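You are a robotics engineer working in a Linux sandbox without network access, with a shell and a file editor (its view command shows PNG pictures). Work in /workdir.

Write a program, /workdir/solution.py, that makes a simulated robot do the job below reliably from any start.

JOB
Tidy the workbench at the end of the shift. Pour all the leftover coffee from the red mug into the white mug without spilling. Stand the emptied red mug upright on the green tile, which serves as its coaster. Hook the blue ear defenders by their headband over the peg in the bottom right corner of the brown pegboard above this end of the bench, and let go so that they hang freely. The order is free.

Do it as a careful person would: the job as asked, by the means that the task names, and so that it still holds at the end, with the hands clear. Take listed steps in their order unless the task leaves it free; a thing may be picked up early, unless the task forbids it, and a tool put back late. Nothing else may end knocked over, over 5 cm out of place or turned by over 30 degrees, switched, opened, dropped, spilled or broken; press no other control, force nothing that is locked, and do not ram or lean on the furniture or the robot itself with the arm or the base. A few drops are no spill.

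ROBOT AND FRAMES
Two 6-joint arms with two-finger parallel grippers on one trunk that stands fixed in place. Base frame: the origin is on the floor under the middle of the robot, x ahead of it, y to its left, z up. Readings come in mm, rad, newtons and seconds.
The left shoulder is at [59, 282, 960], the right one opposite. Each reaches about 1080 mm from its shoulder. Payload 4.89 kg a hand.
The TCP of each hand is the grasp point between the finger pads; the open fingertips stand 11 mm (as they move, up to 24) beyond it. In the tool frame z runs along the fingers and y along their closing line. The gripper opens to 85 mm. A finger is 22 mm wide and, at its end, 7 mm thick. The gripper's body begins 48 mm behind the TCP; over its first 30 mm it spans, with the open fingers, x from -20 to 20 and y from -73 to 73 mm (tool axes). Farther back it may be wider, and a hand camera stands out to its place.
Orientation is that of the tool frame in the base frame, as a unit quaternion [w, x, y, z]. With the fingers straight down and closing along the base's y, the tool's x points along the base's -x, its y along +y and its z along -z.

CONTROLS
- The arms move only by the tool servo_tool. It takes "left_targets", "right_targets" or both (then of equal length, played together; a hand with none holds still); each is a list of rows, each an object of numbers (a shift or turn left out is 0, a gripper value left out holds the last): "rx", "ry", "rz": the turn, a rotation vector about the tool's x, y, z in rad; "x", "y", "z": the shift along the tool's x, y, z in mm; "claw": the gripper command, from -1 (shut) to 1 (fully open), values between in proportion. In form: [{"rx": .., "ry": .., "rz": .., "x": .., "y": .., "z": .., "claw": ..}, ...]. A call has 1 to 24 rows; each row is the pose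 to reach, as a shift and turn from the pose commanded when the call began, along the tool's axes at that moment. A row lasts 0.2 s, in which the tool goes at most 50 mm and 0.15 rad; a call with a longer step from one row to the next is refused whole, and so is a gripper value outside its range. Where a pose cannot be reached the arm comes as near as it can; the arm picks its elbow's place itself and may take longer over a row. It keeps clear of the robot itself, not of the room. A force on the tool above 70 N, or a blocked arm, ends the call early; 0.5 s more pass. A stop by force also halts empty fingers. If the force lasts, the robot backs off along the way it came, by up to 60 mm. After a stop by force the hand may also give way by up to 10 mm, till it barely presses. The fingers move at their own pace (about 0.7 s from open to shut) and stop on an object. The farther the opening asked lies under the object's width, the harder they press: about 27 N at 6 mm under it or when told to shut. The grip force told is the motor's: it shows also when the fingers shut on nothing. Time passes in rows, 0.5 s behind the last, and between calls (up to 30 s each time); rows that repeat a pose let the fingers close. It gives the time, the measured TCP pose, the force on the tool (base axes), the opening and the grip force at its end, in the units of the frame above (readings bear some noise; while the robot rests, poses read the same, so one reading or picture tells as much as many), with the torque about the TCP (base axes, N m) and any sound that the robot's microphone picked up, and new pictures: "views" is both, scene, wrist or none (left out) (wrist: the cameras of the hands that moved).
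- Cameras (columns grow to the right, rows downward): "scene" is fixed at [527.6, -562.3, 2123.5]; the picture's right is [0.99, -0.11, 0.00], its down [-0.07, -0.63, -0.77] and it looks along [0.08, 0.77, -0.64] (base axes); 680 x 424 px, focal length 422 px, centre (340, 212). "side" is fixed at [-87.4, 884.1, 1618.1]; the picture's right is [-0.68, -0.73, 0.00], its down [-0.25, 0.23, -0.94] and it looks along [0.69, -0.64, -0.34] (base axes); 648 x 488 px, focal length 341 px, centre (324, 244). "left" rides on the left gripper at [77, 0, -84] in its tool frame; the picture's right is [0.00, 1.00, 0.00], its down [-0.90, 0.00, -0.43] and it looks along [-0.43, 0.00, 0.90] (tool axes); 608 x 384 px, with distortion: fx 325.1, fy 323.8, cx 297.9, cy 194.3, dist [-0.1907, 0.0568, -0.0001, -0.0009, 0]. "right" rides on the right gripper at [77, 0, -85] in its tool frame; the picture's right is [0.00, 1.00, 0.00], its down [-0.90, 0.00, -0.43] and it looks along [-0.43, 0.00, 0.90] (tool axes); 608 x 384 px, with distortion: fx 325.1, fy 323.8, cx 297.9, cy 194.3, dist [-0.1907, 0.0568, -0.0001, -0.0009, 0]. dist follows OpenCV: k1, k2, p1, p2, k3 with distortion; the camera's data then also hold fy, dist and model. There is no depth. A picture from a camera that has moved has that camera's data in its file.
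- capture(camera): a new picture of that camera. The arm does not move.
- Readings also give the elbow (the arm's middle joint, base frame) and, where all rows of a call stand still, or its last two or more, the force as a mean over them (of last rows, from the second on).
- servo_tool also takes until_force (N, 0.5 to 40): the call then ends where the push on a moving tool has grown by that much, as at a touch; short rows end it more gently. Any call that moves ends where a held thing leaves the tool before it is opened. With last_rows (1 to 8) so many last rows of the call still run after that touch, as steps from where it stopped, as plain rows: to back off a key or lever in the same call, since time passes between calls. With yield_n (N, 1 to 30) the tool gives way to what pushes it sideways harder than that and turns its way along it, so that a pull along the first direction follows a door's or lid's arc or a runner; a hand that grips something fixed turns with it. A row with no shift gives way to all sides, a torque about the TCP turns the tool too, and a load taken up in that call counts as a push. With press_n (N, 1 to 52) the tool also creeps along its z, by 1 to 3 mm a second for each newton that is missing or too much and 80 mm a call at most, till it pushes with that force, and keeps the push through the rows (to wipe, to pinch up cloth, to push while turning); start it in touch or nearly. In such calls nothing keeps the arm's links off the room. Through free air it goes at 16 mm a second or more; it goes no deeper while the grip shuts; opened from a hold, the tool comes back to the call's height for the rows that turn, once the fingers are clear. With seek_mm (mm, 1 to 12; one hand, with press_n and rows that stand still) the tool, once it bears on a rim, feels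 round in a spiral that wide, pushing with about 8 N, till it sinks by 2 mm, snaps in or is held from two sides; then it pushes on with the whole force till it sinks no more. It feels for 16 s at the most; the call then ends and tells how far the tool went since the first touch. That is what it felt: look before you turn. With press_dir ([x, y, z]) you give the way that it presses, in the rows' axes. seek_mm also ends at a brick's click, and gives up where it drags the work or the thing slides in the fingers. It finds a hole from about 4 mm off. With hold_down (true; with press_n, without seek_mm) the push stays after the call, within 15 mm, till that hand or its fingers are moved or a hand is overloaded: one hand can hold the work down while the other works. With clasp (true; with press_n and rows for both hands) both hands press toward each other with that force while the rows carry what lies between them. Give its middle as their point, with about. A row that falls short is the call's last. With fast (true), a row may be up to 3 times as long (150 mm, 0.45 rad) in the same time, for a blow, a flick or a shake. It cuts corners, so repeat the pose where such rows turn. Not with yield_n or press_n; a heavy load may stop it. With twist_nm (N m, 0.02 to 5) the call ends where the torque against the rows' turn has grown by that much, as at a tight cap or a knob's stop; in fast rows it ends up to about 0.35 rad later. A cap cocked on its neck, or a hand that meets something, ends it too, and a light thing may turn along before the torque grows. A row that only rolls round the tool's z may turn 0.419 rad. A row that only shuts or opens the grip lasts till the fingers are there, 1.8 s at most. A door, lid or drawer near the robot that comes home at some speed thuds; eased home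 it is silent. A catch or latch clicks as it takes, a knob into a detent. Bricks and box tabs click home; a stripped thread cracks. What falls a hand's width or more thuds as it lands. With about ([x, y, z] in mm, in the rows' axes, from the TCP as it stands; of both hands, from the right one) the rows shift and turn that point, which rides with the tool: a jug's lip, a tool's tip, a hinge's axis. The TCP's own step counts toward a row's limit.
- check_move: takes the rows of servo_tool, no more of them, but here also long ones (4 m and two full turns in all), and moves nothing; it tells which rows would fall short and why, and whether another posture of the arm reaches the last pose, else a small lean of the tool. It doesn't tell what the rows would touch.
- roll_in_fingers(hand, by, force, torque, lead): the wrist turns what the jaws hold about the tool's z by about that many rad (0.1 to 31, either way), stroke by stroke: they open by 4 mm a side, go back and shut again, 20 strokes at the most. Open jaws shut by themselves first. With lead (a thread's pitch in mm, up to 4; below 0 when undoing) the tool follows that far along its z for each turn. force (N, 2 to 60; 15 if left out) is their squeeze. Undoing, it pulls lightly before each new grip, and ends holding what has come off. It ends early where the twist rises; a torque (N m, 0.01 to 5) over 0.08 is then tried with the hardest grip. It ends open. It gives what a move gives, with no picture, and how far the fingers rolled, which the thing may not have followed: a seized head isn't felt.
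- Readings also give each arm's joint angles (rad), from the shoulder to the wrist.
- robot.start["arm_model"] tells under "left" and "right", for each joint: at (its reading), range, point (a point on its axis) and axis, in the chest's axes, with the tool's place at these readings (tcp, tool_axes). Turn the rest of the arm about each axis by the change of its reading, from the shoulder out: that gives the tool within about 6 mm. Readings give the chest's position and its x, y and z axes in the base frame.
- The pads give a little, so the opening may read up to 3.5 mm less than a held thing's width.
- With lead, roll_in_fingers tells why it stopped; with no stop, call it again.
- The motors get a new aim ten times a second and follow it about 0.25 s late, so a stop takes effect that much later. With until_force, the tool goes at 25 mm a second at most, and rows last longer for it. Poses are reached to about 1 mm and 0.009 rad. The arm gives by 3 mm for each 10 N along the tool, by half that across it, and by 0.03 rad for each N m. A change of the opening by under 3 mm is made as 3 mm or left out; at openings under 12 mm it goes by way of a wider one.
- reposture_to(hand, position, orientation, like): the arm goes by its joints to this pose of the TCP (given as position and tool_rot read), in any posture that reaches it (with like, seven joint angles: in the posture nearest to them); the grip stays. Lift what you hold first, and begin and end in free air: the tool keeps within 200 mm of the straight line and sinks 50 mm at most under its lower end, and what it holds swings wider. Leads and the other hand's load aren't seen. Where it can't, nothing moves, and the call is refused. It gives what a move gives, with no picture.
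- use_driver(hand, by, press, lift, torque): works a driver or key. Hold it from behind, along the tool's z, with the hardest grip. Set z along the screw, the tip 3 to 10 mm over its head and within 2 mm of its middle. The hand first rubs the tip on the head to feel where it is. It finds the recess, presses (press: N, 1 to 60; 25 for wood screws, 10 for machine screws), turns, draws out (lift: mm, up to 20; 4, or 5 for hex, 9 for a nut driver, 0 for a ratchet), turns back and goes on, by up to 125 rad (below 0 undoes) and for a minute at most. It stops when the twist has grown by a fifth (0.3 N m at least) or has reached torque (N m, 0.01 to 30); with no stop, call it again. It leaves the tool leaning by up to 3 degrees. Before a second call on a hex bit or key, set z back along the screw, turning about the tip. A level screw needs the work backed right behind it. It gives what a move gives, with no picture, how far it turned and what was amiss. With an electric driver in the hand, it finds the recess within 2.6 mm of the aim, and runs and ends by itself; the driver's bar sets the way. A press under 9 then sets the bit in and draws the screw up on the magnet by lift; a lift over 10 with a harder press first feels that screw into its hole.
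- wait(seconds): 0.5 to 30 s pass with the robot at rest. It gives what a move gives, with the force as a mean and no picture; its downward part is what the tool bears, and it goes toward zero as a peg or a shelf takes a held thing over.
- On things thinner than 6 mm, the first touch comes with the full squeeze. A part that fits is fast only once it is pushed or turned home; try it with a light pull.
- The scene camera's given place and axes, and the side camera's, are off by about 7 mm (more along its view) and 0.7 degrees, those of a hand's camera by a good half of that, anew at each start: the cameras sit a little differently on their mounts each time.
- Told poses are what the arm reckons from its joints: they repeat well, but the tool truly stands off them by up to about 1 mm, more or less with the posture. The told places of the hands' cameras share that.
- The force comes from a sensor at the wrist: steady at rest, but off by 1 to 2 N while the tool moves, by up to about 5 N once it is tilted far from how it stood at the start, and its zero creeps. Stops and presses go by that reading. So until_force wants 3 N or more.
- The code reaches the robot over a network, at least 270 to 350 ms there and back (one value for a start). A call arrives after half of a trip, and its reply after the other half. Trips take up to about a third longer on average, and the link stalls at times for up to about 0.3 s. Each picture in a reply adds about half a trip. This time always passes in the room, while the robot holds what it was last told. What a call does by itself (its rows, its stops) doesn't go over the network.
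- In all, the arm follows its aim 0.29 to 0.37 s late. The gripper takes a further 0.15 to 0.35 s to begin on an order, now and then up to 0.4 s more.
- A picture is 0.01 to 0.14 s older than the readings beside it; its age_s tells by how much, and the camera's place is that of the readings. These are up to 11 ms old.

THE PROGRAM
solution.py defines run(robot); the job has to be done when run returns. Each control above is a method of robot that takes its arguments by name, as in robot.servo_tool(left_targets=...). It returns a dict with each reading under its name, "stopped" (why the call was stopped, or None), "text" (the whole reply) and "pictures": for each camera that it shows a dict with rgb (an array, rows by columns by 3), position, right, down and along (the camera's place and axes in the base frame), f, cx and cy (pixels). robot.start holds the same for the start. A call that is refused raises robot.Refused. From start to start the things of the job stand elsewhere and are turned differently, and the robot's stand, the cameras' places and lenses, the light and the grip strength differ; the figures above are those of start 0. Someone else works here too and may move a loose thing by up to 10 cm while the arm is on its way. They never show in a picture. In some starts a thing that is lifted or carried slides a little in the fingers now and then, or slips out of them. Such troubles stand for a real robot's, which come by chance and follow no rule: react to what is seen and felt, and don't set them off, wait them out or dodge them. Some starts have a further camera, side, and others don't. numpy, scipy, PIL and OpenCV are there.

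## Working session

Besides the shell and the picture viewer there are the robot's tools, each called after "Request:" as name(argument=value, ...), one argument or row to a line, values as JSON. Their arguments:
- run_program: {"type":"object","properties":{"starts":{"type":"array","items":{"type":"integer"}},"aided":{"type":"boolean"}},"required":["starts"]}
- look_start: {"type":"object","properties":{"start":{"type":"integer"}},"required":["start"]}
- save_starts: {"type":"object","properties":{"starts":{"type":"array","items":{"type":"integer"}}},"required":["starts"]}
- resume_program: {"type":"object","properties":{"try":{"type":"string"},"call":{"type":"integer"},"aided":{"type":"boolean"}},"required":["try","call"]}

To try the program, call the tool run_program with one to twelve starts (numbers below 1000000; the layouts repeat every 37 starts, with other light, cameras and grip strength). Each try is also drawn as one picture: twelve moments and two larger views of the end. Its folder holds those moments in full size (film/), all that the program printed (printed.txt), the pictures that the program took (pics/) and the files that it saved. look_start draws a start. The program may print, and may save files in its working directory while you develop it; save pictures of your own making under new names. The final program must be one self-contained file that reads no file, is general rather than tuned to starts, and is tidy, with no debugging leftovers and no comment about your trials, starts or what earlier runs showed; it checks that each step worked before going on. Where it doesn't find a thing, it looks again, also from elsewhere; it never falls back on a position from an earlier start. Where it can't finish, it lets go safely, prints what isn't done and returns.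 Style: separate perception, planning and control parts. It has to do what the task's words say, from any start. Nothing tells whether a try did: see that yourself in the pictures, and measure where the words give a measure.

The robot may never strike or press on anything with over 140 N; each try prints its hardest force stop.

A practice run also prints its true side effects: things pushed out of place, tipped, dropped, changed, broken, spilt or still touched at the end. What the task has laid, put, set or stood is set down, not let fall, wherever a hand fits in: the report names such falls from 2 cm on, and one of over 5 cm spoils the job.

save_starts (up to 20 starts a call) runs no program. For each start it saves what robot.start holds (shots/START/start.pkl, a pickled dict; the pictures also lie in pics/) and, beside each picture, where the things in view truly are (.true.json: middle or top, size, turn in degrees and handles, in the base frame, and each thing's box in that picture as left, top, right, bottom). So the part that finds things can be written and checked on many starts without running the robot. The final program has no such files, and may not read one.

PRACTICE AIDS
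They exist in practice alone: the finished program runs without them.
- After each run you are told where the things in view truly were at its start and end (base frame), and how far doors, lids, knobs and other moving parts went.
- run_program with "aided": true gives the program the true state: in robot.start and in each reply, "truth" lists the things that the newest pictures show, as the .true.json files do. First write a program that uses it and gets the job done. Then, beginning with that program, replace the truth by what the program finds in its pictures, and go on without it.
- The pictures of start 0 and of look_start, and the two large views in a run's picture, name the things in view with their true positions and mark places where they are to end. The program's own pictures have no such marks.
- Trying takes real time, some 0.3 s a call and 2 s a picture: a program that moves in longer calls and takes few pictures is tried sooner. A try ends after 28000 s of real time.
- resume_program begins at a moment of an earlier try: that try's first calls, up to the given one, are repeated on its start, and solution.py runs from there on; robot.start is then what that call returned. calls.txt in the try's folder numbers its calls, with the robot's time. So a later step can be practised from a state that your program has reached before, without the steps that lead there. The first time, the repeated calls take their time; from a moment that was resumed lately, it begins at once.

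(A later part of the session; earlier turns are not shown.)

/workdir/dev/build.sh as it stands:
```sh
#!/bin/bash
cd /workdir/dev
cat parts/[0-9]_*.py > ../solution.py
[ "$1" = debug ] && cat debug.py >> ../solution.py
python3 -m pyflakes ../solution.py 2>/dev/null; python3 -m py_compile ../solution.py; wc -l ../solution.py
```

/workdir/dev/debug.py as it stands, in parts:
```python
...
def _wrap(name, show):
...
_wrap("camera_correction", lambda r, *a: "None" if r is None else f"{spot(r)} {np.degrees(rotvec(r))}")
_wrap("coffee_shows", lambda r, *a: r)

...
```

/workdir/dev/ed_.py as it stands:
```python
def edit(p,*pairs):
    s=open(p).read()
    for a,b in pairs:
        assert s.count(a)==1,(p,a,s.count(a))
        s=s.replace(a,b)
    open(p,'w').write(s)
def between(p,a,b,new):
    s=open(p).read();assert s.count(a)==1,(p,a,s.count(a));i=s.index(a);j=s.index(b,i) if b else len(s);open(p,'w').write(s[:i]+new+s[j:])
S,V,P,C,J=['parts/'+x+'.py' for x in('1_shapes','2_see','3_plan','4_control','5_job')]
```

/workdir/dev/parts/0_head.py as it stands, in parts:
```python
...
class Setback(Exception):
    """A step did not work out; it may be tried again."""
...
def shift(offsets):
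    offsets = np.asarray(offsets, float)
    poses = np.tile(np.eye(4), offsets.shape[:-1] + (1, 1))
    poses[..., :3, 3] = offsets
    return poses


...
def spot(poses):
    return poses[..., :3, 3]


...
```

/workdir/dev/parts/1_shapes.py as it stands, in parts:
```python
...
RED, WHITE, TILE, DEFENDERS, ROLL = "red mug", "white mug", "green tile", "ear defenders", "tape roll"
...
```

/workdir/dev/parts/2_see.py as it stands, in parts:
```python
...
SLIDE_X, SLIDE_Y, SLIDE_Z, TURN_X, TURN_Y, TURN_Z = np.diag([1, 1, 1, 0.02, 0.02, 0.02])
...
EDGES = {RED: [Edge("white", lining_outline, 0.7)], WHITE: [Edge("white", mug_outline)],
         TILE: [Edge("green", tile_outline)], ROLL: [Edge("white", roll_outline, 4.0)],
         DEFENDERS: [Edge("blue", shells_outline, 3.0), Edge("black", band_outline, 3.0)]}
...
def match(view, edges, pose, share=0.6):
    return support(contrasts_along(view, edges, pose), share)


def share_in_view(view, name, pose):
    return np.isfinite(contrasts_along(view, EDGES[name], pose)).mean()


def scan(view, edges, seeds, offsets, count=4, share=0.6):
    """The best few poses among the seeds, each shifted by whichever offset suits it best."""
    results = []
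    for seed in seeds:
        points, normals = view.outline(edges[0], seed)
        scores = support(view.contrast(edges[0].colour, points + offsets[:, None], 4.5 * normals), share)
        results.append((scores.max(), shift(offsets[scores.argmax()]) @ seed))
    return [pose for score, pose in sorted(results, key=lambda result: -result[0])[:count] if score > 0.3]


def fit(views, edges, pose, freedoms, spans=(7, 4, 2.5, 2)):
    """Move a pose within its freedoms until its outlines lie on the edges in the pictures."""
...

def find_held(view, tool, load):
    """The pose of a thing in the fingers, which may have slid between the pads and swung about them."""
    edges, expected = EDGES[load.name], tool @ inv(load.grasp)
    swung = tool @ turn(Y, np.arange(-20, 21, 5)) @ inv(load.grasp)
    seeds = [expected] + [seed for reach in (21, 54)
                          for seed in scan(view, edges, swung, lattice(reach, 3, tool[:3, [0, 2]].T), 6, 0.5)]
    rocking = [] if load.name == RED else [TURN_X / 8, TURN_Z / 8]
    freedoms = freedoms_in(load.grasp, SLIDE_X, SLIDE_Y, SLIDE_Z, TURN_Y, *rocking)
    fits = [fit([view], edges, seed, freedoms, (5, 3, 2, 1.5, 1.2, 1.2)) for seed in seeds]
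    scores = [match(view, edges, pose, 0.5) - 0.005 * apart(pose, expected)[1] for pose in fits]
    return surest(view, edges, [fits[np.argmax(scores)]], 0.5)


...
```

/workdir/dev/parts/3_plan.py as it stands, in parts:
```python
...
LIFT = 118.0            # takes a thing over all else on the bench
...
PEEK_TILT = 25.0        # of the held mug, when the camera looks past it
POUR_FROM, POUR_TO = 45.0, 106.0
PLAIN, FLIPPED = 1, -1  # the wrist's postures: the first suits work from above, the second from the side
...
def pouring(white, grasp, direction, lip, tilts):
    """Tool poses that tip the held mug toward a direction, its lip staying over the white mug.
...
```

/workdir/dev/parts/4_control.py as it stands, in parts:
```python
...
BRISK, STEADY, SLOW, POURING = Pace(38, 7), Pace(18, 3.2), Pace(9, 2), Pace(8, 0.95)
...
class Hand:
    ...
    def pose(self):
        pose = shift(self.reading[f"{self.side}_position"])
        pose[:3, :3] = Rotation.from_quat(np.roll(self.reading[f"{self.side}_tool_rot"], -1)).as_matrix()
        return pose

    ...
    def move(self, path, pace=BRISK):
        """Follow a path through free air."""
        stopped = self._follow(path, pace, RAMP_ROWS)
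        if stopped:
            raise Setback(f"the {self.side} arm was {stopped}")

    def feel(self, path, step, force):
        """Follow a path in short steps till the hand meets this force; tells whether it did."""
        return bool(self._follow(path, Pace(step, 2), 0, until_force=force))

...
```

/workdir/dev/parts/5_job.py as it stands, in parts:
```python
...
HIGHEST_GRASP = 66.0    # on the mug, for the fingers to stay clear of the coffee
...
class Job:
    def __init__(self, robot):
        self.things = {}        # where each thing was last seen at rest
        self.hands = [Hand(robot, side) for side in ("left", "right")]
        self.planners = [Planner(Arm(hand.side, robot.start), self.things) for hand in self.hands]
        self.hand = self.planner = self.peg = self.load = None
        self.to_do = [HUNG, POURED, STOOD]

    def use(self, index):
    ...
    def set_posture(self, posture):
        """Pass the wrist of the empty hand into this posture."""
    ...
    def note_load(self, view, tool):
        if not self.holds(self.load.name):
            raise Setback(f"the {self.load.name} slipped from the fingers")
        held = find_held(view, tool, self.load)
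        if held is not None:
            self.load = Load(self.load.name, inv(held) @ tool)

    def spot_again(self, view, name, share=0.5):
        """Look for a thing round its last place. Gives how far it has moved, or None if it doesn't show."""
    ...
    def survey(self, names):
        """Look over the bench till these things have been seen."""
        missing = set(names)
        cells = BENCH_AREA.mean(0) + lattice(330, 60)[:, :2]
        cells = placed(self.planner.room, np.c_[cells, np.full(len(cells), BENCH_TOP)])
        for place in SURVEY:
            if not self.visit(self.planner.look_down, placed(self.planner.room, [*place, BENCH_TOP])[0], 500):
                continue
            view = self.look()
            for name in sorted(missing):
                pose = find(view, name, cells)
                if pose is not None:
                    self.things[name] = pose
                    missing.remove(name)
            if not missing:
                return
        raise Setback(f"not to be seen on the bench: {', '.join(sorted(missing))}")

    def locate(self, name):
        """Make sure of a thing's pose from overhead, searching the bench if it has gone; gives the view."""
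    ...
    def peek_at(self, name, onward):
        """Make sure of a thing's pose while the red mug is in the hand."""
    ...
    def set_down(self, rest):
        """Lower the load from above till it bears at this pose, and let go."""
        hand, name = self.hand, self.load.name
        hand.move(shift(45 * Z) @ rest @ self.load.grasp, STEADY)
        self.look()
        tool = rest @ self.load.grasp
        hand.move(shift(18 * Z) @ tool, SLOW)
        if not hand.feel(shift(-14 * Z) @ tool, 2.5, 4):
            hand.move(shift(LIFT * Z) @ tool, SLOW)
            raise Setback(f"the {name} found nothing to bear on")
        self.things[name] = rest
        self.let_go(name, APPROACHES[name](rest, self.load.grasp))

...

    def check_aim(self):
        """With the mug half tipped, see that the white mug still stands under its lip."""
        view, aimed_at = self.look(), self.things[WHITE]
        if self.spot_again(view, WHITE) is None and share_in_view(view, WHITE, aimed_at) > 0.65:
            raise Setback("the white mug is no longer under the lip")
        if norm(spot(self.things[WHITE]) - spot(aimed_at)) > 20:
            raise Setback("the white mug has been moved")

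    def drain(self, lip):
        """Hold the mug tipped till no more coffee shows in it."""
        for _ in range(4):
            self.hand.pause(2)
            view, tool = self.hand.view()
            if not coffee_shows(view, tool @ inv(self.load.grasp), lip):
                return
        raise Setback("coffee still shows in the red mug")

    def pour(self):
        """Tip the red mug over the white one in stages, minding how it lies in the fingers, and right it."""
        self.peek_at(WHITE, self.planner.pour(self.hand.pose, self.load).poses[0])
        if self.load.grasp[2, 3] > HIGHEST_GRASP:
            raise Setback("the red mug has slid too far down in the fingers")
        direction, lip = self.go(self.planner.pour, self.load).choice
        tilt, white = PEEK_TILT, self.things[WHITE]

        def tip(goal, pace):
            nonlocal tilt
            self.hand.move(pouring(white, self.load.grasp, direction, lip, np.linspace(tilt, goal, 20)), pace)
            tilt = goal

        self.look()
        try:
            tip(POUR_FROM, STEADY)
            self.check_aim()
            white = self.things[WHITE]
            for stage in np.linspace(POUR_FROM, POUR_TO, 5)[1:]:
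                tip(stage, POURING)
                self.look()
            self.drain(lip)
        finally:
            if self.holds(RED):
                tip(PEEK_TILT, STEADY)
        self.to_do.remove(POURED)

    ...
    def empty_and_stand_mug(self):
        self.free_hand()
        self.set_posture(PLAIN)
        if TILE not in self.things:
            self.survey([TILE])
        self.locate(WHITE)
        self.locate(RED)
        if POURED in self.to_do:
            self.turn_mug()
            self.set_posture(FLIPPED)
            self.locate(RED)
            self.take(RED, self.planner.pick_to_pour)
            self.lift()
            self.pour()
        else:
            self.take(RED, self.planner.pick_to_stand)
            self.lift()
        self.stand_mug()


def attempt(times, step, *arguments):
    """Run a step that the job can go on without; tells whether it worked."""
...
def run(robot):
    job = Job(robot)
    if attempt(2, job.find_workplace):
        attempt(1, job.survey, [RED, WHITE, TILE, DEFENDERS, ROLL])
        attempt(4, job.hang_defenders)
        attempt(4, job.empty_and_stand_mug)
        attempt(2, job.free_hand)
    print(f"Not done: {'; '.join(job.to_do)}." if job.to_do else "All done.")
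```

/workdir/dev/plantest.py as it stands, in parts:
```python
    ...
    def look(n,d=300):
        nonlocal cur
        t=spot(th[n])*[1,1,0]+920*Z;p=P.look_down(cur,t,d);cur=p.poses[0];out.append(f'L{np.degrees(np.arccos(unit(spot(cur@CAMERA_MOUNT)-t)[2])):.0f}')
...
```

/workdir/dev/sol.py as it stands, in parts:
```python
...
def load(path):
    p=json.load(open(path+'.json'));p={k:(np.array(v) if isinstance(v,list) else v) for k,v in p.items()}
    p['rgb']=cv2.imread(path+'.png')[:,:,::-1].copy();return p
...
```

View /tmp/m.png

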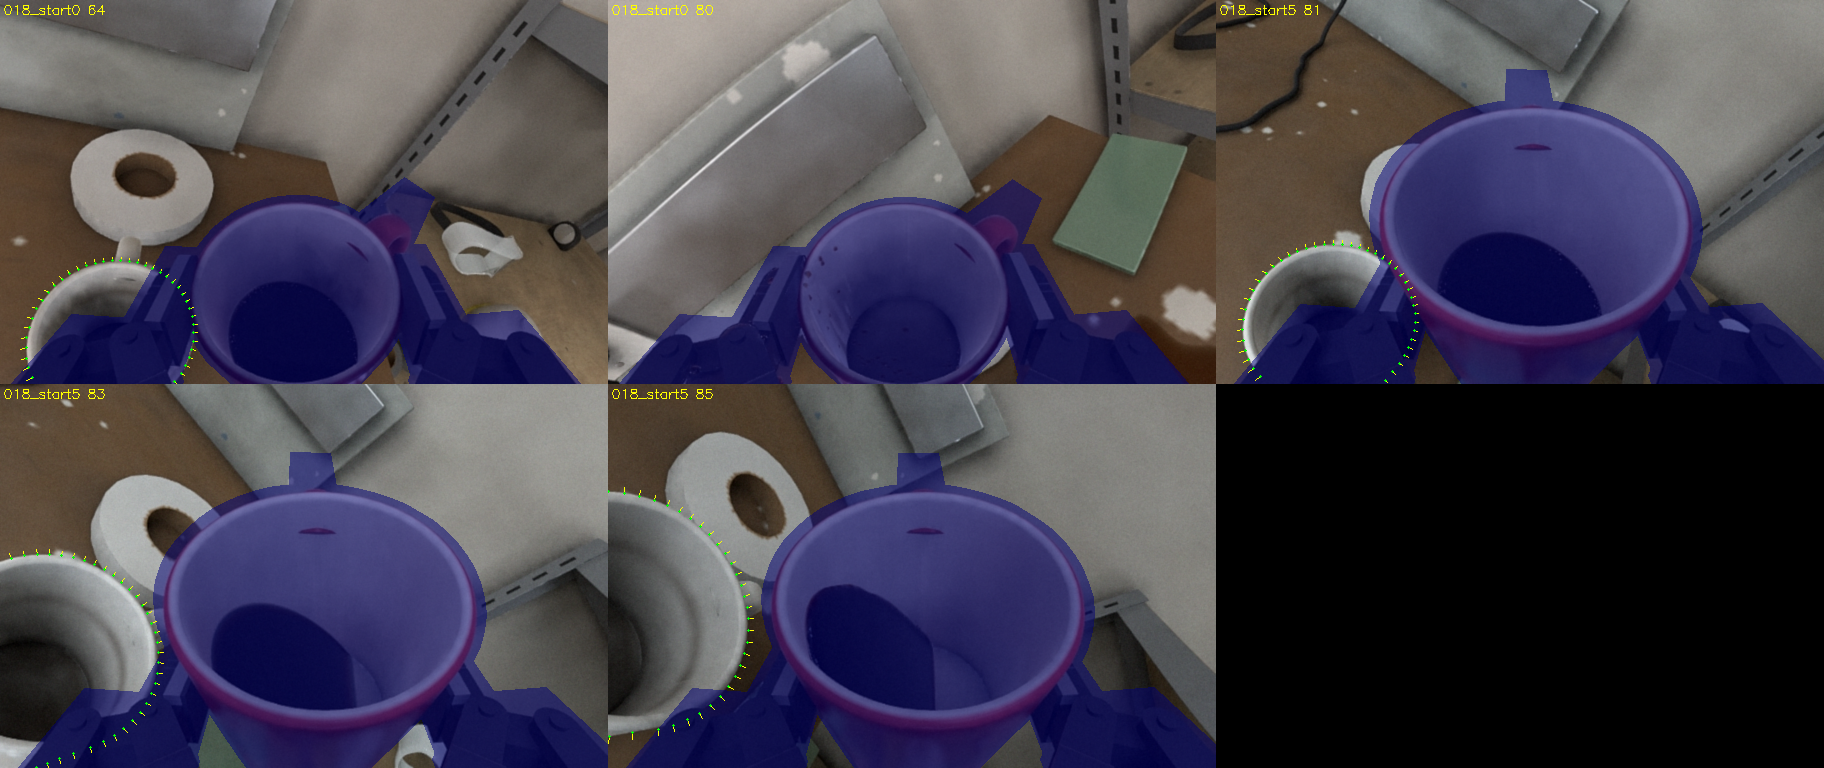

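```bash
cd /workdir/dev; cat > /tmp/e.py <<'EOF'
import sys; sys.path.insert(0,'/workdir/dev')
from ed_ import *
between(V,'def share_in_view(','def scan(','')
edit(V,('''def find_held(view''','''def still_there(view, name, pose):
    """Whether a thing of which little is in view rests at this pose."""
    return match(view, EDGES[name], fit([view], EDGES[name], pose, [SLIDE_X, SLIDE_Y]), 0.2) > 0.45


def find_held(view'''))
edit(P,('POUR_FROM, POUR_TO = 45.0, 106.0','POUR_FROM, POUR_TO = 45.0, 102.0'))
edit(J,
('''        self.hand = self.planner = self.peg = self.load = None
''','''        self.hand = self.planner = self.peg = self.load = None
        self.load_shows = False
'''),
('''        if held is not None:
            self.load = Load''','''        self.load_shows = held is not None
        if self.load_shows:
            self.load = Load'''),
('''        hand.move(shift(45 * Z) @ rest @ self.load.grasp, STEADY)
        self.look()
        tool = rest @ self.load.grasp
        hand.move(shift(18 * Z) @ tool, SLOW)
        if not hand.feel(shift(-14 * Z) @ tool, 2.5, 4):
            hand.move(shift(LIFT * Z) @ tool, SLOW)
            raise Setback(f"the {name} found nothing to bear on")
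''','''        hand.move(shift(55 * Z) @ rest @ self.load.grasp, STEADY)
        self.look()
        tool = rest @ self.load.grasp
        if self.load_shows:
            hand.move(shift(18 * Z) @ tool, SLOW)
        touched = hand.feel(shift(-14 * Z) @ tool, 2.5, 4)
        self.look()
        height = spot(hand.pose @ inv(self.load.grasp))[2] - spot(rest)[2]
        if not touched or self.load_shows and height > 12:
            hand.move(shift(LIFT * Z) @ tool, SLOW)
            raise Setback(f"the {name} did not come to bear where it should")
'''),
('''        self.peek_at(WHITE, self.planner.pour(self.hand.pose, self.load).poses[0])
        if self.load.grasp[2, 3] > HIGHEST_GRASP:
            raise Setback("the red mug has slid too far down in the fingers")
''','''        self.check_hold()
        self.peek_at(WHITE, self.planner.pour(self.hand.pose, self.load).poses[0])
        self.check_hold()
'''),
('''        tilt, white = PEEK_TILT, self.things[WHITE]
''','''        tilt = PEEK_TILT
'''),
('''            self.hand.move(pouring(white, self.load.grasp, direction, lip, np.linspace(tilt, goal, 20)), pace)
''','''            tilts = np.linspace(tilt, goal, 20)
            self.hand.move(pouring(self.things[WHITE], self.load.grasp, direction, lip, tilts), pace)
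'''),
('''        self.look()
        try:
            tip(POUR_FROM, STEADY)
            self.check_aim()
            white = self.things[WHITE]
''','''        self.check_aim()
        try:
            tip(POUR_FROM, STEADY)
            self.check_aim()
'''),
('''                self.look()
            self.drain(lip)''','''                self.look()
                self.check_hold()
            self.drain(lip)'''),
('''            self.set_posture(FLIPPED)
            self.locate(RED)
''','''            self.set_posture(FLIPPED)
            self.spot_again(self.locate(RED), WHITE)
'''),
('attempt(4, job.empty_and_stand_mug)','attempt(6, job.empty_and_stand_mug)'))
between(J,'    def check_aim(self):','    def drain(','''    def check_hold(self):
        """Make sure that the red mug, as last seen, lies in the fingers so that it can be poured."""
        if not self.load_shows:
            raise Setback("the red mug doesn't show in the fingers")
        if self.load.grasp[2, 3] > HIGHEST_GRASP:
            raise Setback("the red mug has slid too far down in the fingers")

    def check_aim(self):
        if not still_there(self.look(), WHITE, self.things[WHITE]):
            raise Setback("the white mug is no longer under the lip")
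        self.check_hold()

''')
edit('debug.py',('_wrap("coffee_shows"','_wrap("still_there", lambda r, v, n, T: f"{r} {match(v, EDGES[n], fit([v], EDGES[n], T, [SLIDE_X, SLIDE_Y]), 0.2):.2f}")\n_wrap("coffee_shows"'))
EOF
python3 /tmp/e.py; ./build.sh debug; grep -n "ROLL\|tape" ../runs/018_start*/trace.txt
```

```text
1770 ../solution.py
../runs/018_start0/trace.txt:13:[28s #13] find tape roll [916.7 304.6 860. ] yaw 0 0.83  0.1s
../runs/018_start5/trace.txt:16:[33s #17] find tape roll [ 707.  -426.2  860. ] yaw 0 0.95  0.1s
```

Request:
run_program(
  starts=[0,2,3,8,19,34,36,32],
  aided=true,
)

```text
start 0: the program ran to its end; ended at 230 s after 90 calls; force stops 0; side effects: none; picture: runs/019_start0/film.png
truly, at the start (base frame, mm): mug middle [601.0, 136.0, 907.0], turned -105.0 degrees; mug middle [758.0, 300.0, 907.0], turned 0.0 degrees; subway tile middle [881.0, 111.0, 864.0], turned 106.0 degrees; ear defenders middle [412.0, 444.0, 901.0], turned 164.0 degrees; bottom right south pegboard hook top [995.0, 382.0, 1602.0], turned -90.0 degrees; dust mask middle [691.0, -413.0, 1228.0], turned -94.0 degrees; safety goggles middle [884.0, -447.0, 1233.0], turned -84.0 degrees; dust mask middle [737.0, -189.0, 862.0], turned -80.0 degrees
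truly, at the end (base frame, mm): mug middle [885.0, 91.0, 915.0], turned -80.0 degrees; mug middle [758.0, 300.0, 907.0], turned 0.0 degrees; subway tile middle [881.0, 111.0, 864.0], turned 106.0 degrees; ear defenders middle [982.0, 385.0, 1518.0], turned -89.0 degrees; bottom right south pegboard hook top [995.0, 382.0, 1602.0], turned -90.0 degrees; edge banding roll middle [920.0, 300.0, 871.0], turned -90.0 degrees; dust mask middle [691.0, -413.0, 1228.0], turned -94.0 degrees; dust mask middle [737.0, -189.0, 862.0], turned -80.0 degrees; edge iron plug middle [962.0, 550.0, 1030.0], turned -90.0 degrees
truly, parts that move: edge iron switch slides from 0 (shut) to 12 (open) mm: 0 at the start, 0 to 0 on the way, 0 at the end
All done.

start 2: the program ran to its end; ended at 317 s after 127 calls; force stops 0; side effects: mug red tipped; spilled 80 ml or g; mug red was dropped, not set down; something was spilt; picture: runs/019_start2/film.png
truly, at the start (base frame, mm): mug middle [420.0, 118.0, 907.0], turned 100.0 degrees; mug middle [504.0, 343.0, 907.0], turned 68.0 degrees; subway tile middle [724.0, 146.0, 864.0], turned 106.0 degrees; ear defenders middle [426.0, 535.0, 901.0], turned 51.0 degrees; bottom right south pegboard hook top [995.0, 382.0, 1602.0], turned -90.0 degrees; dust mask middle [691.0, -413.0, 1228.0], turned -94.0 degrees; safety goggles middle [884.0, -447.0, 1233.0], turned -84.0 degrees; dust mask middle [737.0, -189.0, 862.0], turned -80.0 degrees
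truly, at the end (base frame, mm): mug middle [376.0, 1012.0, 31.0], turned 47.0 degrees; mug middle [504.0, 343.0, 907.0], turned 68.0 degrees; subway tile middle [724.0, 146.0, 864.0], turned 106.0 degrees; ear defenders middle [981.0, 384.0, 1518.0], turned -87.0 degrees; bottom right south pegboard hook top [995.0, 382.0, 1602.0], turned -90.0 degrees; edge iron plug middle [962.0, 550.0, 1030.0], turned -90.0 degrees; dust mask middle [691.0, -413.0, 1228.0], turned -94.0 degrees; edge banding roll middle [900.0, 300.0, 871.0], turned -90.0 degrees; edge iron cord middle [752.0, 635.0, 872.0]
truly, parts that move: edge iron switch slides from 0 (shut) to 12 (open) mm: 0 at the start, 0 to 0 on the way, 0 at the end
Trying again: the left arm was stopped in row 16 (left hand): the held thing left the tool; the commanded pose is now the measured one.
Trying again: not to be seen on the bench: red mug.
Trying again: not to be seen on the bench: red mug.
Trying again: not to be seen on the bench: red mug.
Trying again: not to be seen on the bench: red mug.
Giving up on this step: not to be seen on the bench: red mug.
Not done: pouring the coffee; standing the red mug on the tile.

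start 3: the program ran to its end; ended at 274 s after 109 calls; force stops 0; side effects: none; picture: runs/019_start3/film.png
truly, at the start (base frame, mm): mug middle [617.0, 102.0, 907.0], turned 117.0 degrees; mug middle [798.0, 252.0, 907.0], turned -78.0 degrees; subway tile middle [878.0, 98.0, 864.0], turned -22.0 degrees; ear defenders middle [584.0, 261.0, 901.0], turned -99.0 degrees; bottom right south pegboard hook top [995.0, 332.0, 1602.0], turned -90.0 degrees; dust mask middle [691.0, -463.0, 1228.0], turned -94.0 degrees; safety goggles middle [884.0, -497.0, 1233.0], turned -84.0 degrees; dust mask middle [737.0, -239.0, 862.0], turned -80.0 degrees
truly, at the end (base frame, mm): mug middle [895.0, 89.0, 915.0], turned -30.0 degrees; mug middle [798.0, 252.0, 907.0], turned -78.0 degrees; subway tile middle [878.0, 98.0, 864.0], turned -22.0 degrees; ear defenders middle [982.0, 334.0, 1518.0], turned -90.0 degrees; bottom right south pegboard hook top [995.0, 332.0, 1602.0], turned -90.0 degrees; edge banding roll middle [931.0, 250.0, 871.0], turned -90.0 degrees; dust mask middle [691.0, -463.0, 1228.0], turned -94.0 degrees; edge iron plug middle [962.0, 500.0, 1030.0], turned -90.0 degrees; dust mask middle [737.0, -239.0, 862.0], turned -80.0 degrees
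truly, parts that move: edge iron switch slides from 0 (shut) to 12 (open) mm: 0 at the start, 0 to 0 on the way, 0 at the end
All done.

start 8: the program ran to its end; ended at 302 s after 126 calls; force stops 0; side effects: none; picture: runs/019_start8/film.png
truly, at the start (base frame, mm): mug middle [431.0, -217.0, 907.0], turned -13.0 degrees; mug middle [659.0, -241.0, 907.0], turned -33.0 degrees; subway tile middle [554.0, -396.0, 864.0], turned -54.0 degrees; ear defenders middle [598.0, 2.0, 901.0], turned -148.0 degrees; bottom right south pegboard hook top [973.0, -433.0, 1602.0], turned -135.0 degrees; edge banding roll middle [754.0, -378.0, 871.0], turned -135.0 degrees
truly, at the end (base frame, mm): mug middle [431.0, -217.0, 907.0], turned -13.0 degrees; mug middle [659.0, -241.0, 907.0], turned -33.0 degrees; subway tile middle [554.0, -396.0, 864.0], turned -54.0 degrees; ear defenders middle [966.0, -423.0, 1518.0], turned -135.0 degrees; bottom right south pegboard hook top [973.0, -433.0, 1602.0], turned -135.0 degrees; edge iron plug middle [1069.0, -291.0, 1030.0], turned -135.0 degrees; edge banding roll middle [754.0, -378.0, 871.0], turned -135.0 degrees
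Trying again: the right arm fell short of its aim.
Giving up on this step: not to be seen on the bench: red mug.
Trying again: not to be seen on the bench: red mug.
Trying again: not to be seen on the bench: red mug.
Trying again: not to be seen on the bench: red mug.
Trying again: not to be seen on the bench: red mug.
Trying again: not to be seen on the bench: red mug.
Giving up on this step: not to be seen on the bench: red mug.
Not done: pouring the coffee; standing the red mug on the tile.

start 19: the program ran to its end; ended at 471 s after 184 calls; force stops 0; side effects: none; picture: runs/019_start19/film.png
truly, at the start (base frame, mm): mug middle [371.0, -272.0, 907.0], turned -145.0 degrees; mug middle [757.0, -273.0, 907.0], turned 137.0 degrees; subway tile middle [496.0, -367.0, 864.0], turned -64.0 degrees; ear defenders middle [582.0, -67.0, 901.0], turned -7.0 degrees; bottom right south pegboard hook top [973.0, -504.0, 1602.0], turned -135.0 degrees
truly, at the end (base frame, mm): mug middle [404.0, -269.0, 907.0], turned -35.0 degrees; mug middle [757.0, -273.0, 907.0], turned 137.0 degrees; subway tile middle [496.0, -367.0, 864.0], turned -64.0 degrees; ear defenders middle [965.0, -496.0, 1518.0], turned -135.0 degrees; bottom right south pegboard hook top [973.0, -504.0, 1602.0], turned -135.0 degrees
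Trying again: the red mug has slid too far down in the fingers.
Trying again: the red mug has slid too far down in the fingers.
Trying again: the right arm fell short of its aim.
Trying again: the grasp of the red mug missed.
Trying again: the right arm fell short of its aim.
Giving up on this step: the grasp of the red mug missed.
Not done: pouring the coffee; standing the red mug on the tile.

start 34: the program ran to its end; ended at 802 s after 304 calls; force stops 0; side effects: none; picture: runs/019_start34/film.png
truly, at the start (base frame, mm): mug middle [397.0, 119.0, 907.0], turned 87.0 degrees; mug middle [701.0, 147.0, 907.0], turned -164.0 degrees; subway tile middle [930.0, 108.0, 864.0], turned -33.0 degrees; ear defenders middle [428.0, 393.0, 901.0], turned 112.0 degrees; bottom right south pegboard hook top [995.0, 382.0, 1602.0], turned -90.0 degrees; dust mask middle [691.0, -413.0, 1228.0], turned -94.0 degrees; safety goggles middle [884.0, -447.0, 1233.0], turned -84.0 degrees; dust mask middle [737.0, -189.0, 862.0], turned -80.0 degrees
truly, at the end (base frame, mm): mug middle [421.0, 94.0, 907.0], turned -18.0 degrees; mug middle [701.0, 147.0, 907.0], turned -164.0 degrees; subway tile middle [930.0, 108.0, 864.0], turned -33.0 degrees; ear defenders middle [983.0, 386.0, 1518.0], turned -90.0 degrees; bottom right south pegboard hook top [995.0, 382.0, 1602.0], turned -90.0 degrees; dust mask middle [691.0, -413.0, 1228.0], turned -94.0 degrees
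truly, parts that move: edge iron switch slides from 0 (shut) to 12 (open) mm: 0 at the start, 0 to 0 on the way, 0 at the end
Trying again: the red mug doesn't show in the fingers.
Trying again: the red mug doesn't show in the fingers.
Trying again: the red mug doesn't show in the fingers.
Trying again: the red mug doesn't show in the fingers.
Trying again: the red mug doesn't show in the fingers.
Giving up on this step: the red mug doesn't show in the fingers.
Not done: pouring the coffee; standing the red mug on the tile.

start 36: the program ran to its end; ended at 641 s after 245 calls; force stops 0; side effects: none; picture: runs/019_start36/film.png
truly, at the start (base frame, mm): mug middle [437.0, 177.0, 907.0], turned -92.0 degrees; mug middle [677.0, 261.0, 907.0], turned -174.0 degrees; subway tile middle [786.0, 96.0, 864.0], turned -17.0 degrees; ear defenders middle [425.0, 409.0, 901.0], turned -63.0 degrees; bottom right south pegboard hook top [995.0, 332.0, 1602.0], turned -90.0 degrees; dust mask middle [691.0, -463.0, 1228.0], turned -94.0 degrees; safety goggles middle [884.0, -497.0, 1233.0], turned -84.0 degrees; dust mask middle [737.0, -239.0, 862.0], turned -80.0 degrees
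truly, at the end (base frame, mm): mug middle [446.0, 168.0, 907.0], turned -88.0 degrees; mug middle [677.0, 261.0, 907.0], turned -174.0 degrees; subway tile middle [786.0, 96.0, 864.0], turned -17.0 degrees; ear defenders middle [982.0, 335.0, 1518.0], turned -90.0 degrees; bottom right south pegboard hook top [995.0, 332.0, 1602.0], turned -90.0 degrees; dust mask middle [691.0, -463.0, 1228.0], turned -94.0 degrees
truly, parts that move: edge iron switch slides from 0 (shut) to 12 (open) mm: 0 at the start, 0 to 0 on the way, 0 at the end
Trying again: the white mug is no longer under the lip.
Trying again: the white mug is no longer under the lip.
Trying again: the white mug is no longer under the lip.
Trying again: the white mug is no longer under the lip.
Trying again: the white mug is no longer under the lip.
Giving up on this step: the white mug is no longer under the lip.
Not done: pouring the coffee; standing the red mug on the tile.

start 32: the program ran to its end; ended at 258 s after 103 calls; force stops 0; side effects: none; picture: runs/019_start32/film.png
truly, at the start (base frame, mm): mug middle [407.0, 59.0, 907.0], turned -122.0 degrees; mug middle [627.0, 254.0, 907.0], turned -130.0 degrees; subway tile middle [617.0, 75.0, 864.0], turned 5.0 degrees; ear defenders middle [462.0, 302.0, 901.0], turned -1.0 degrees; bottom right south pegboard hook top [995.0, 332.0, 1602.0], turned -90.0 degrees; dust mask middle [737.0, -239.0, 862.0], turned -80.0 degrees
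truly, at the end (base frame, mm): mug middle [616.0, 57.0, 915.0], turned -87.0 degrees; mug middle [627.0, 254.0, 907.0], turned -130.0 degrees; subway tile middle [617.0, 75.0, 864.0], turned 5.0 degrees; ear defenders middle [983.0, 334.0, 1518.0], turned -90.0 degrees; bottom right south pegboard hook top [995.0, 332.0, 1602.0], turned -90.0 degrees; edge banding roll middle [800.0, 200.0, 871.0], turned -90.0 degrees; dust mask middle [691.0, -463.0, 1228.0], turned -94.0 degrees
truly, parts that move: edge iron switch slides from 0 (shut) to 12 (open) mm: 0 at the start, 0 to 0 on the way, 0 at the end
Trying again: the headband did not come to bear on the peg.
All done.
```

```bash
cd /workdir/runs; cut -c1-210 019_start2/trace.txt | sed -n '/pick_to_/,/PRINT/p' | head -50; echo; cut -c1-210 019_start8/trace.txt | head -48
```

```text
[119s #47] go left pick_to_turn [ 423.   100.4 1028. ] at [ 0.  0. 63.] z [0.0, 0.0, -1.0] plan 0.3s
[123s #49] find red mug [421.8 100.7 860. ] yaw 102 1.00 ERR [-2.   0.8  0.5] yaw 2 tilt 0 0.2s
[126s #51] find red mug [422.1 100.9 860. ] yaw 102 0.97 ERR [-1.8  1.   0.5] yaw 2 tilt 0 0.2s
[131s #52]    {'until_force': 5} [422.2, 100.6, 923.1] F [-0.4, 0.2, 0.7] w 85.2 None
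[133s #53]    {} [422.2, 100.5, 924.1] F [0.6, 1.2, 4.5] w 77.5 None
[149s #57]    {'until_force': 4} [422.2, 101.3, 924.1] F [0.4, 0.2, 0.0] w 77.5 stopped in row 5 (left hand): the force on the tool changed by as much as was asked; the commanded pose now li
[151s #58]    {} [422.2, 101.4, 924.1] F [0.0, -0.2, 0.4] w 85.2 None
[155s #59] go left approach_flip [ 399.4   63.2 1285.3] at [ 399.4   63.2 1285.3] z [-0.36, -0.92, -0.14] plan 0.2s
[162s #61]    reposture {'hand': 'left', 'position': [575.0884642259196, 63.20323945130184, 1353.5733934261968], 'orientation': [0.3119826354485403, 0.4706250715165179, -0.45602375379387633, 0.687910759629763],
[162s #61] go left look_down [ 343.5  129.5 1101.2] at [ 343.5  129.5 1101.2] z [0.49, -0.18, -0.85] plan 0.2s
[167s #63] find red mug [420.4 101.6 860. ] yaw -39 1.00 ERR [-0.2 -1.   0.5] yaw 1 tilt 0 0.2s
[167s #63] find white mug [494.6 324.8 860. ] yaw 69 1.00 ERR [-2.8 -1.   0.5] yaw 1 tilt 0 0.1s
[169s #64]    {} [342.9, 128.2, 1100.8] F [0.5, 0.1, 0.8] w 85.2 None
[169s #64] go left pick_to_pour [363.6 123.4 997.5] at [-3.6 -1.2 49.4] z [0.89, 0.29, -0.34] plan 2.0s
[174s #66] find red mug [421.4 101.6 860. ] yaw -39 1.00 ERR [ 0.8 -1.   0.5] yaw 1 tilt 0 0.2s
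[177s #68] find red mug [421.2 101.7 860. ] yaw -39 1.00 ERR [ 0.6 -1.   0.5] yaw 1 tilt 0 0.2s
[181s #69]    {'until_force': 5} [418.4, 103.8, 909.2] F [-0.2, 0.5, 1.5] w 85.2 None
[183s #70]    {} [418.1, 103.7, 909.4] F [-0.4, 0.7, 1.4] w 77.5 None
[187s #71]    {} [417.2, 103.9, 1021.1] F [-0.1, 0.9, 1.3] w 28.1 stopped in row 16 (left hand): the held thing left the tool; the commanded pose is now the measured one
[187s #71] PRINT Trying again: the left arm was stopped in row 16 (left hand): the held thing left the tool; the commanded pose is now the measured one.

[0s #2] go left look_ahead [ 469.5  320.  1552.8] at [ 469.5  320.  1552.8] z [0.9, 0.0, -0.43] plan 0.0s
[5s #4] go right look_ahead [ 469.5 -320.  1552.8] at [ 469.5 -320.  1552.8] z [0.9, 0.0, -0.43] plan 0.1s
[10s #6] find_board None 0.1s
[10s #6] go left look_ahead [ 449.7  257.2 1512.8] at [ 449.7  257.2 1512.8] z [0.74, -0.52, -0.43] plan 0.0s
[14s #8] go right look_ahead [ 449.7 -382.8 1512.8] at [ 449.7 -382.8 1512.8] z [0.74, -0.52, -0.43] plan 0.0s
[17s #10] find_board [ 950.9 -526.8 1296.1] yaw -47 0.4s
[17s #10] go left park [ 330.  400. 1330.] at [ 330.  400. 1330.] z [0.0, 0.0, -1.0] plan 0.1s
[23s #11] go right look_at_board [ 774.6 -326.5 1548.9] at [ 774.6 -326.5 1548.9] z [0.8, -0.42, -0.43] plan 0.1s
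[26s #13] go right look_at_board [ 809.1 -225.7 1496.5] at [ 809.1 -225.7 1496.5] z [0.65, -0.71, -0.28] plan 0.1s
[29s #14] PRINT Trying again: the right arm fell short of its aim.
[29s #16] go left look_ahead [ 469.5  320.  1552.8] at [ 469.5  320.  1552.8] z [0.9, 0.0, -0.43] plan 0.0s
[34s #18] go right look_ahead [ 469.5 -320.  1552.8] at [ 469.5 -320.  1552.8] z [0.9, 0.0, -0.43] plan 0.0s
[39s #20] find_board None 0.1s
[39s #20] go left look_ahead [ 449.7  257.2 1512.8] at [ 449.7  257.2 1512.8] z [0.74, -0.52, -0.43] plan 0.0s
[43s #22] go right look_ahead [ 449.7 -382.8 1512.8] at [ 449.7 -382.8 1512.8] z [0.74, -0.52, -0.43] plan 0.0s
[46s #24] find_board [ 950.2 -525.9 1296.4] yaw -47 0.4s
[46s #24] go left park [ 330.  400. 1330.] at [ 330.  400. 1330.] z [0.0, 0.0, -1.0] plan 0.1s
[52s #25] go right look_at_board [ 774.2 -325.4 1549.2] at [ 774.2 -325.4 1549.2] z [0.8, -0.42, -0.43] plan 0.1s
[56s #27] go right look_at_board [ 702.6 -375.8 1549.2] at [ 702.6 -375.8 1549.2] z [0.87, -0.22, -0.43] plan 0.1s
[58s #29] camera_correction [3.1 1.  0.5] [0.  0.  0.3] 0.1s
[58s #29] find_peg [ 991.5 -456.3 1604.6] yaw -45 board [ 941.1 -519.1 1304.8] yaw -45 0.1s
[58s #29] go right look_down [ 809.5 -123.  1254.6] at [ 809.5 -123.  1254.6] z [0.26, 0.21, -0.94] plan 0.1s
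[68s #32] find ear defenders [569.9  41.6 901. ] yaw -150 0.83 ERR [-4.1 -1.1 -0.1] yaw -2 tilt 0 handle@[ -6.  139.8  -0.9] 0.4s
[68s #32] find green tile [ 549.3 -398.5  860. ] yaw 126 0.53 ERR [-4.7 -2.5 -0. ] yaw -0 tilt 0 0.8s
[68s #32] find red mug None  0.3s
[68s #32] find tape roll [ 751.2 -369.3  860. ] yaw 0 0.93  0.2s
[68s #32] find white mug [ 640.  -231.4  860. ] yaw -33 0.94 ERR [-3.4 -0.5  0.5] yaw 0 tilt 0 0.3s
[68s #32] go right look_down [ 638.2 -349.6 1254.6] at [ 638.2 -349.6 1254.6] z [-0.06, 0.33, -0.94] plan 0.1s
[74s #34] find red mug None  0.3s
[74s #34] go right look_down [ 638.8 -137.5 1254.6] at [ 638.8 -137.5 1254.6] z [-0.06, 0.33, -0.94] plan 0.1s
[78s #36] find red mug None  0.3s
[78s #36] go right look_down [ 809.  -335.1 1254.6] at [ 809.  -335.1 1254.6] z [0.26, 0.21, -0.94] plan 0.1s
[83s #38] find red mug None  0.3s
[83s #38] PRINT Giving up on this step: not to be seen on the bench: red mug.
[83s #38] go right look_down [ 592.     3.5 1114.6] at [ 592.     3.5 1114.6] z [-0.17, 0.29, -0.94] plan 0.2s
[88s #40] find ear defenders [573.5  39.  901. ] yaw -149 0.94 ERR [ 0.1 -3.4 -0.1] yaw -1 tilt 0 handle@[ -2.3 135.8  -1.6] 0.5s
[91s #41]    {} [593.2, 4.3, 1114.2] F [-1.2, 1.3, -1.2] w 61.2 None
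[91s #41] go right pick_defenders [ 536.4   31.6 1015.6] at [ 35.5 -12.   18. ] z [0.0, 0.21, -0.98] plan 0.8s
[94s #43] find ear defenders [573.7  40.5 901. ] yaw -147 0.97 ERR [ 1.3 -1.2 -0.1] yaw 1 tilt 0 handle@[  2.1 137.   -1.4] 0.4s
[98s #45] find ear defenders [573.7  40.5 901. ] yaw -147 0.96 ERR [ 1.1 -1.3 -0.1] yaw 1 tilt 0 handle@[  1.5 137.   -1.4] 0.4s
[103s #46]    {'until_force': 5} [539.2, 29.5, 920.1] F [-0.2, -0.5, -0.5] w 61.2 None
[105s #47]    {} [539.0, 29.1, 920.2] F [0.7, -0.1, -0.4] w 51.2 None
[110s #49] find_held ear defenders 0.86 d [ 1.9  2.1 -2.9] rot [ 0.2 -1.3  0.7] ERR [ 0.1 -0.8  3.8] yaw -0 tilt 0 handle@[ -1.2 138.8  -7. ] 0.3s
[110s #49] go right hang [ 853.6 -375.  1509.7] (17, 12) plan 0.3s
[125s #53] find_held ear defenders 0.81 d [-1.6  0.3  0.4] rot [-0.4 -1.9 -0.3] ERR [-4.7  3.9  3. ] yaw 0 tilt 81 handle@[ -0.1 137.9 -12.9] 0.3s
[129s #55] find_held ear defenders 0.80 d [-0.1  0.   0.2] rot [-0.1  1.7  0. ] ERR [-4.   3.   2.8] yaw -0 tilt 79 handle@[ -0.1 138.1  -9.3] 0.3s
[136s #57]    {'until_force': 6} [924.5, -446.2, 1507.7] F [0.4, -1.4, -0.6] w 51.2 stopped in row 14 (right hand): the force on the tool changed by as much as was asked; the commanded pose now 
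[136s #58] find_held ear defenders 0.83 d [-0.3  0.1 -0.6] rot [ 0.7 -2.7 -0.6] ERR [-0.8  1.   2.7] yaw 0 tilt 89 handle@[ -0.1 136.8   2.7] 0.3s
```

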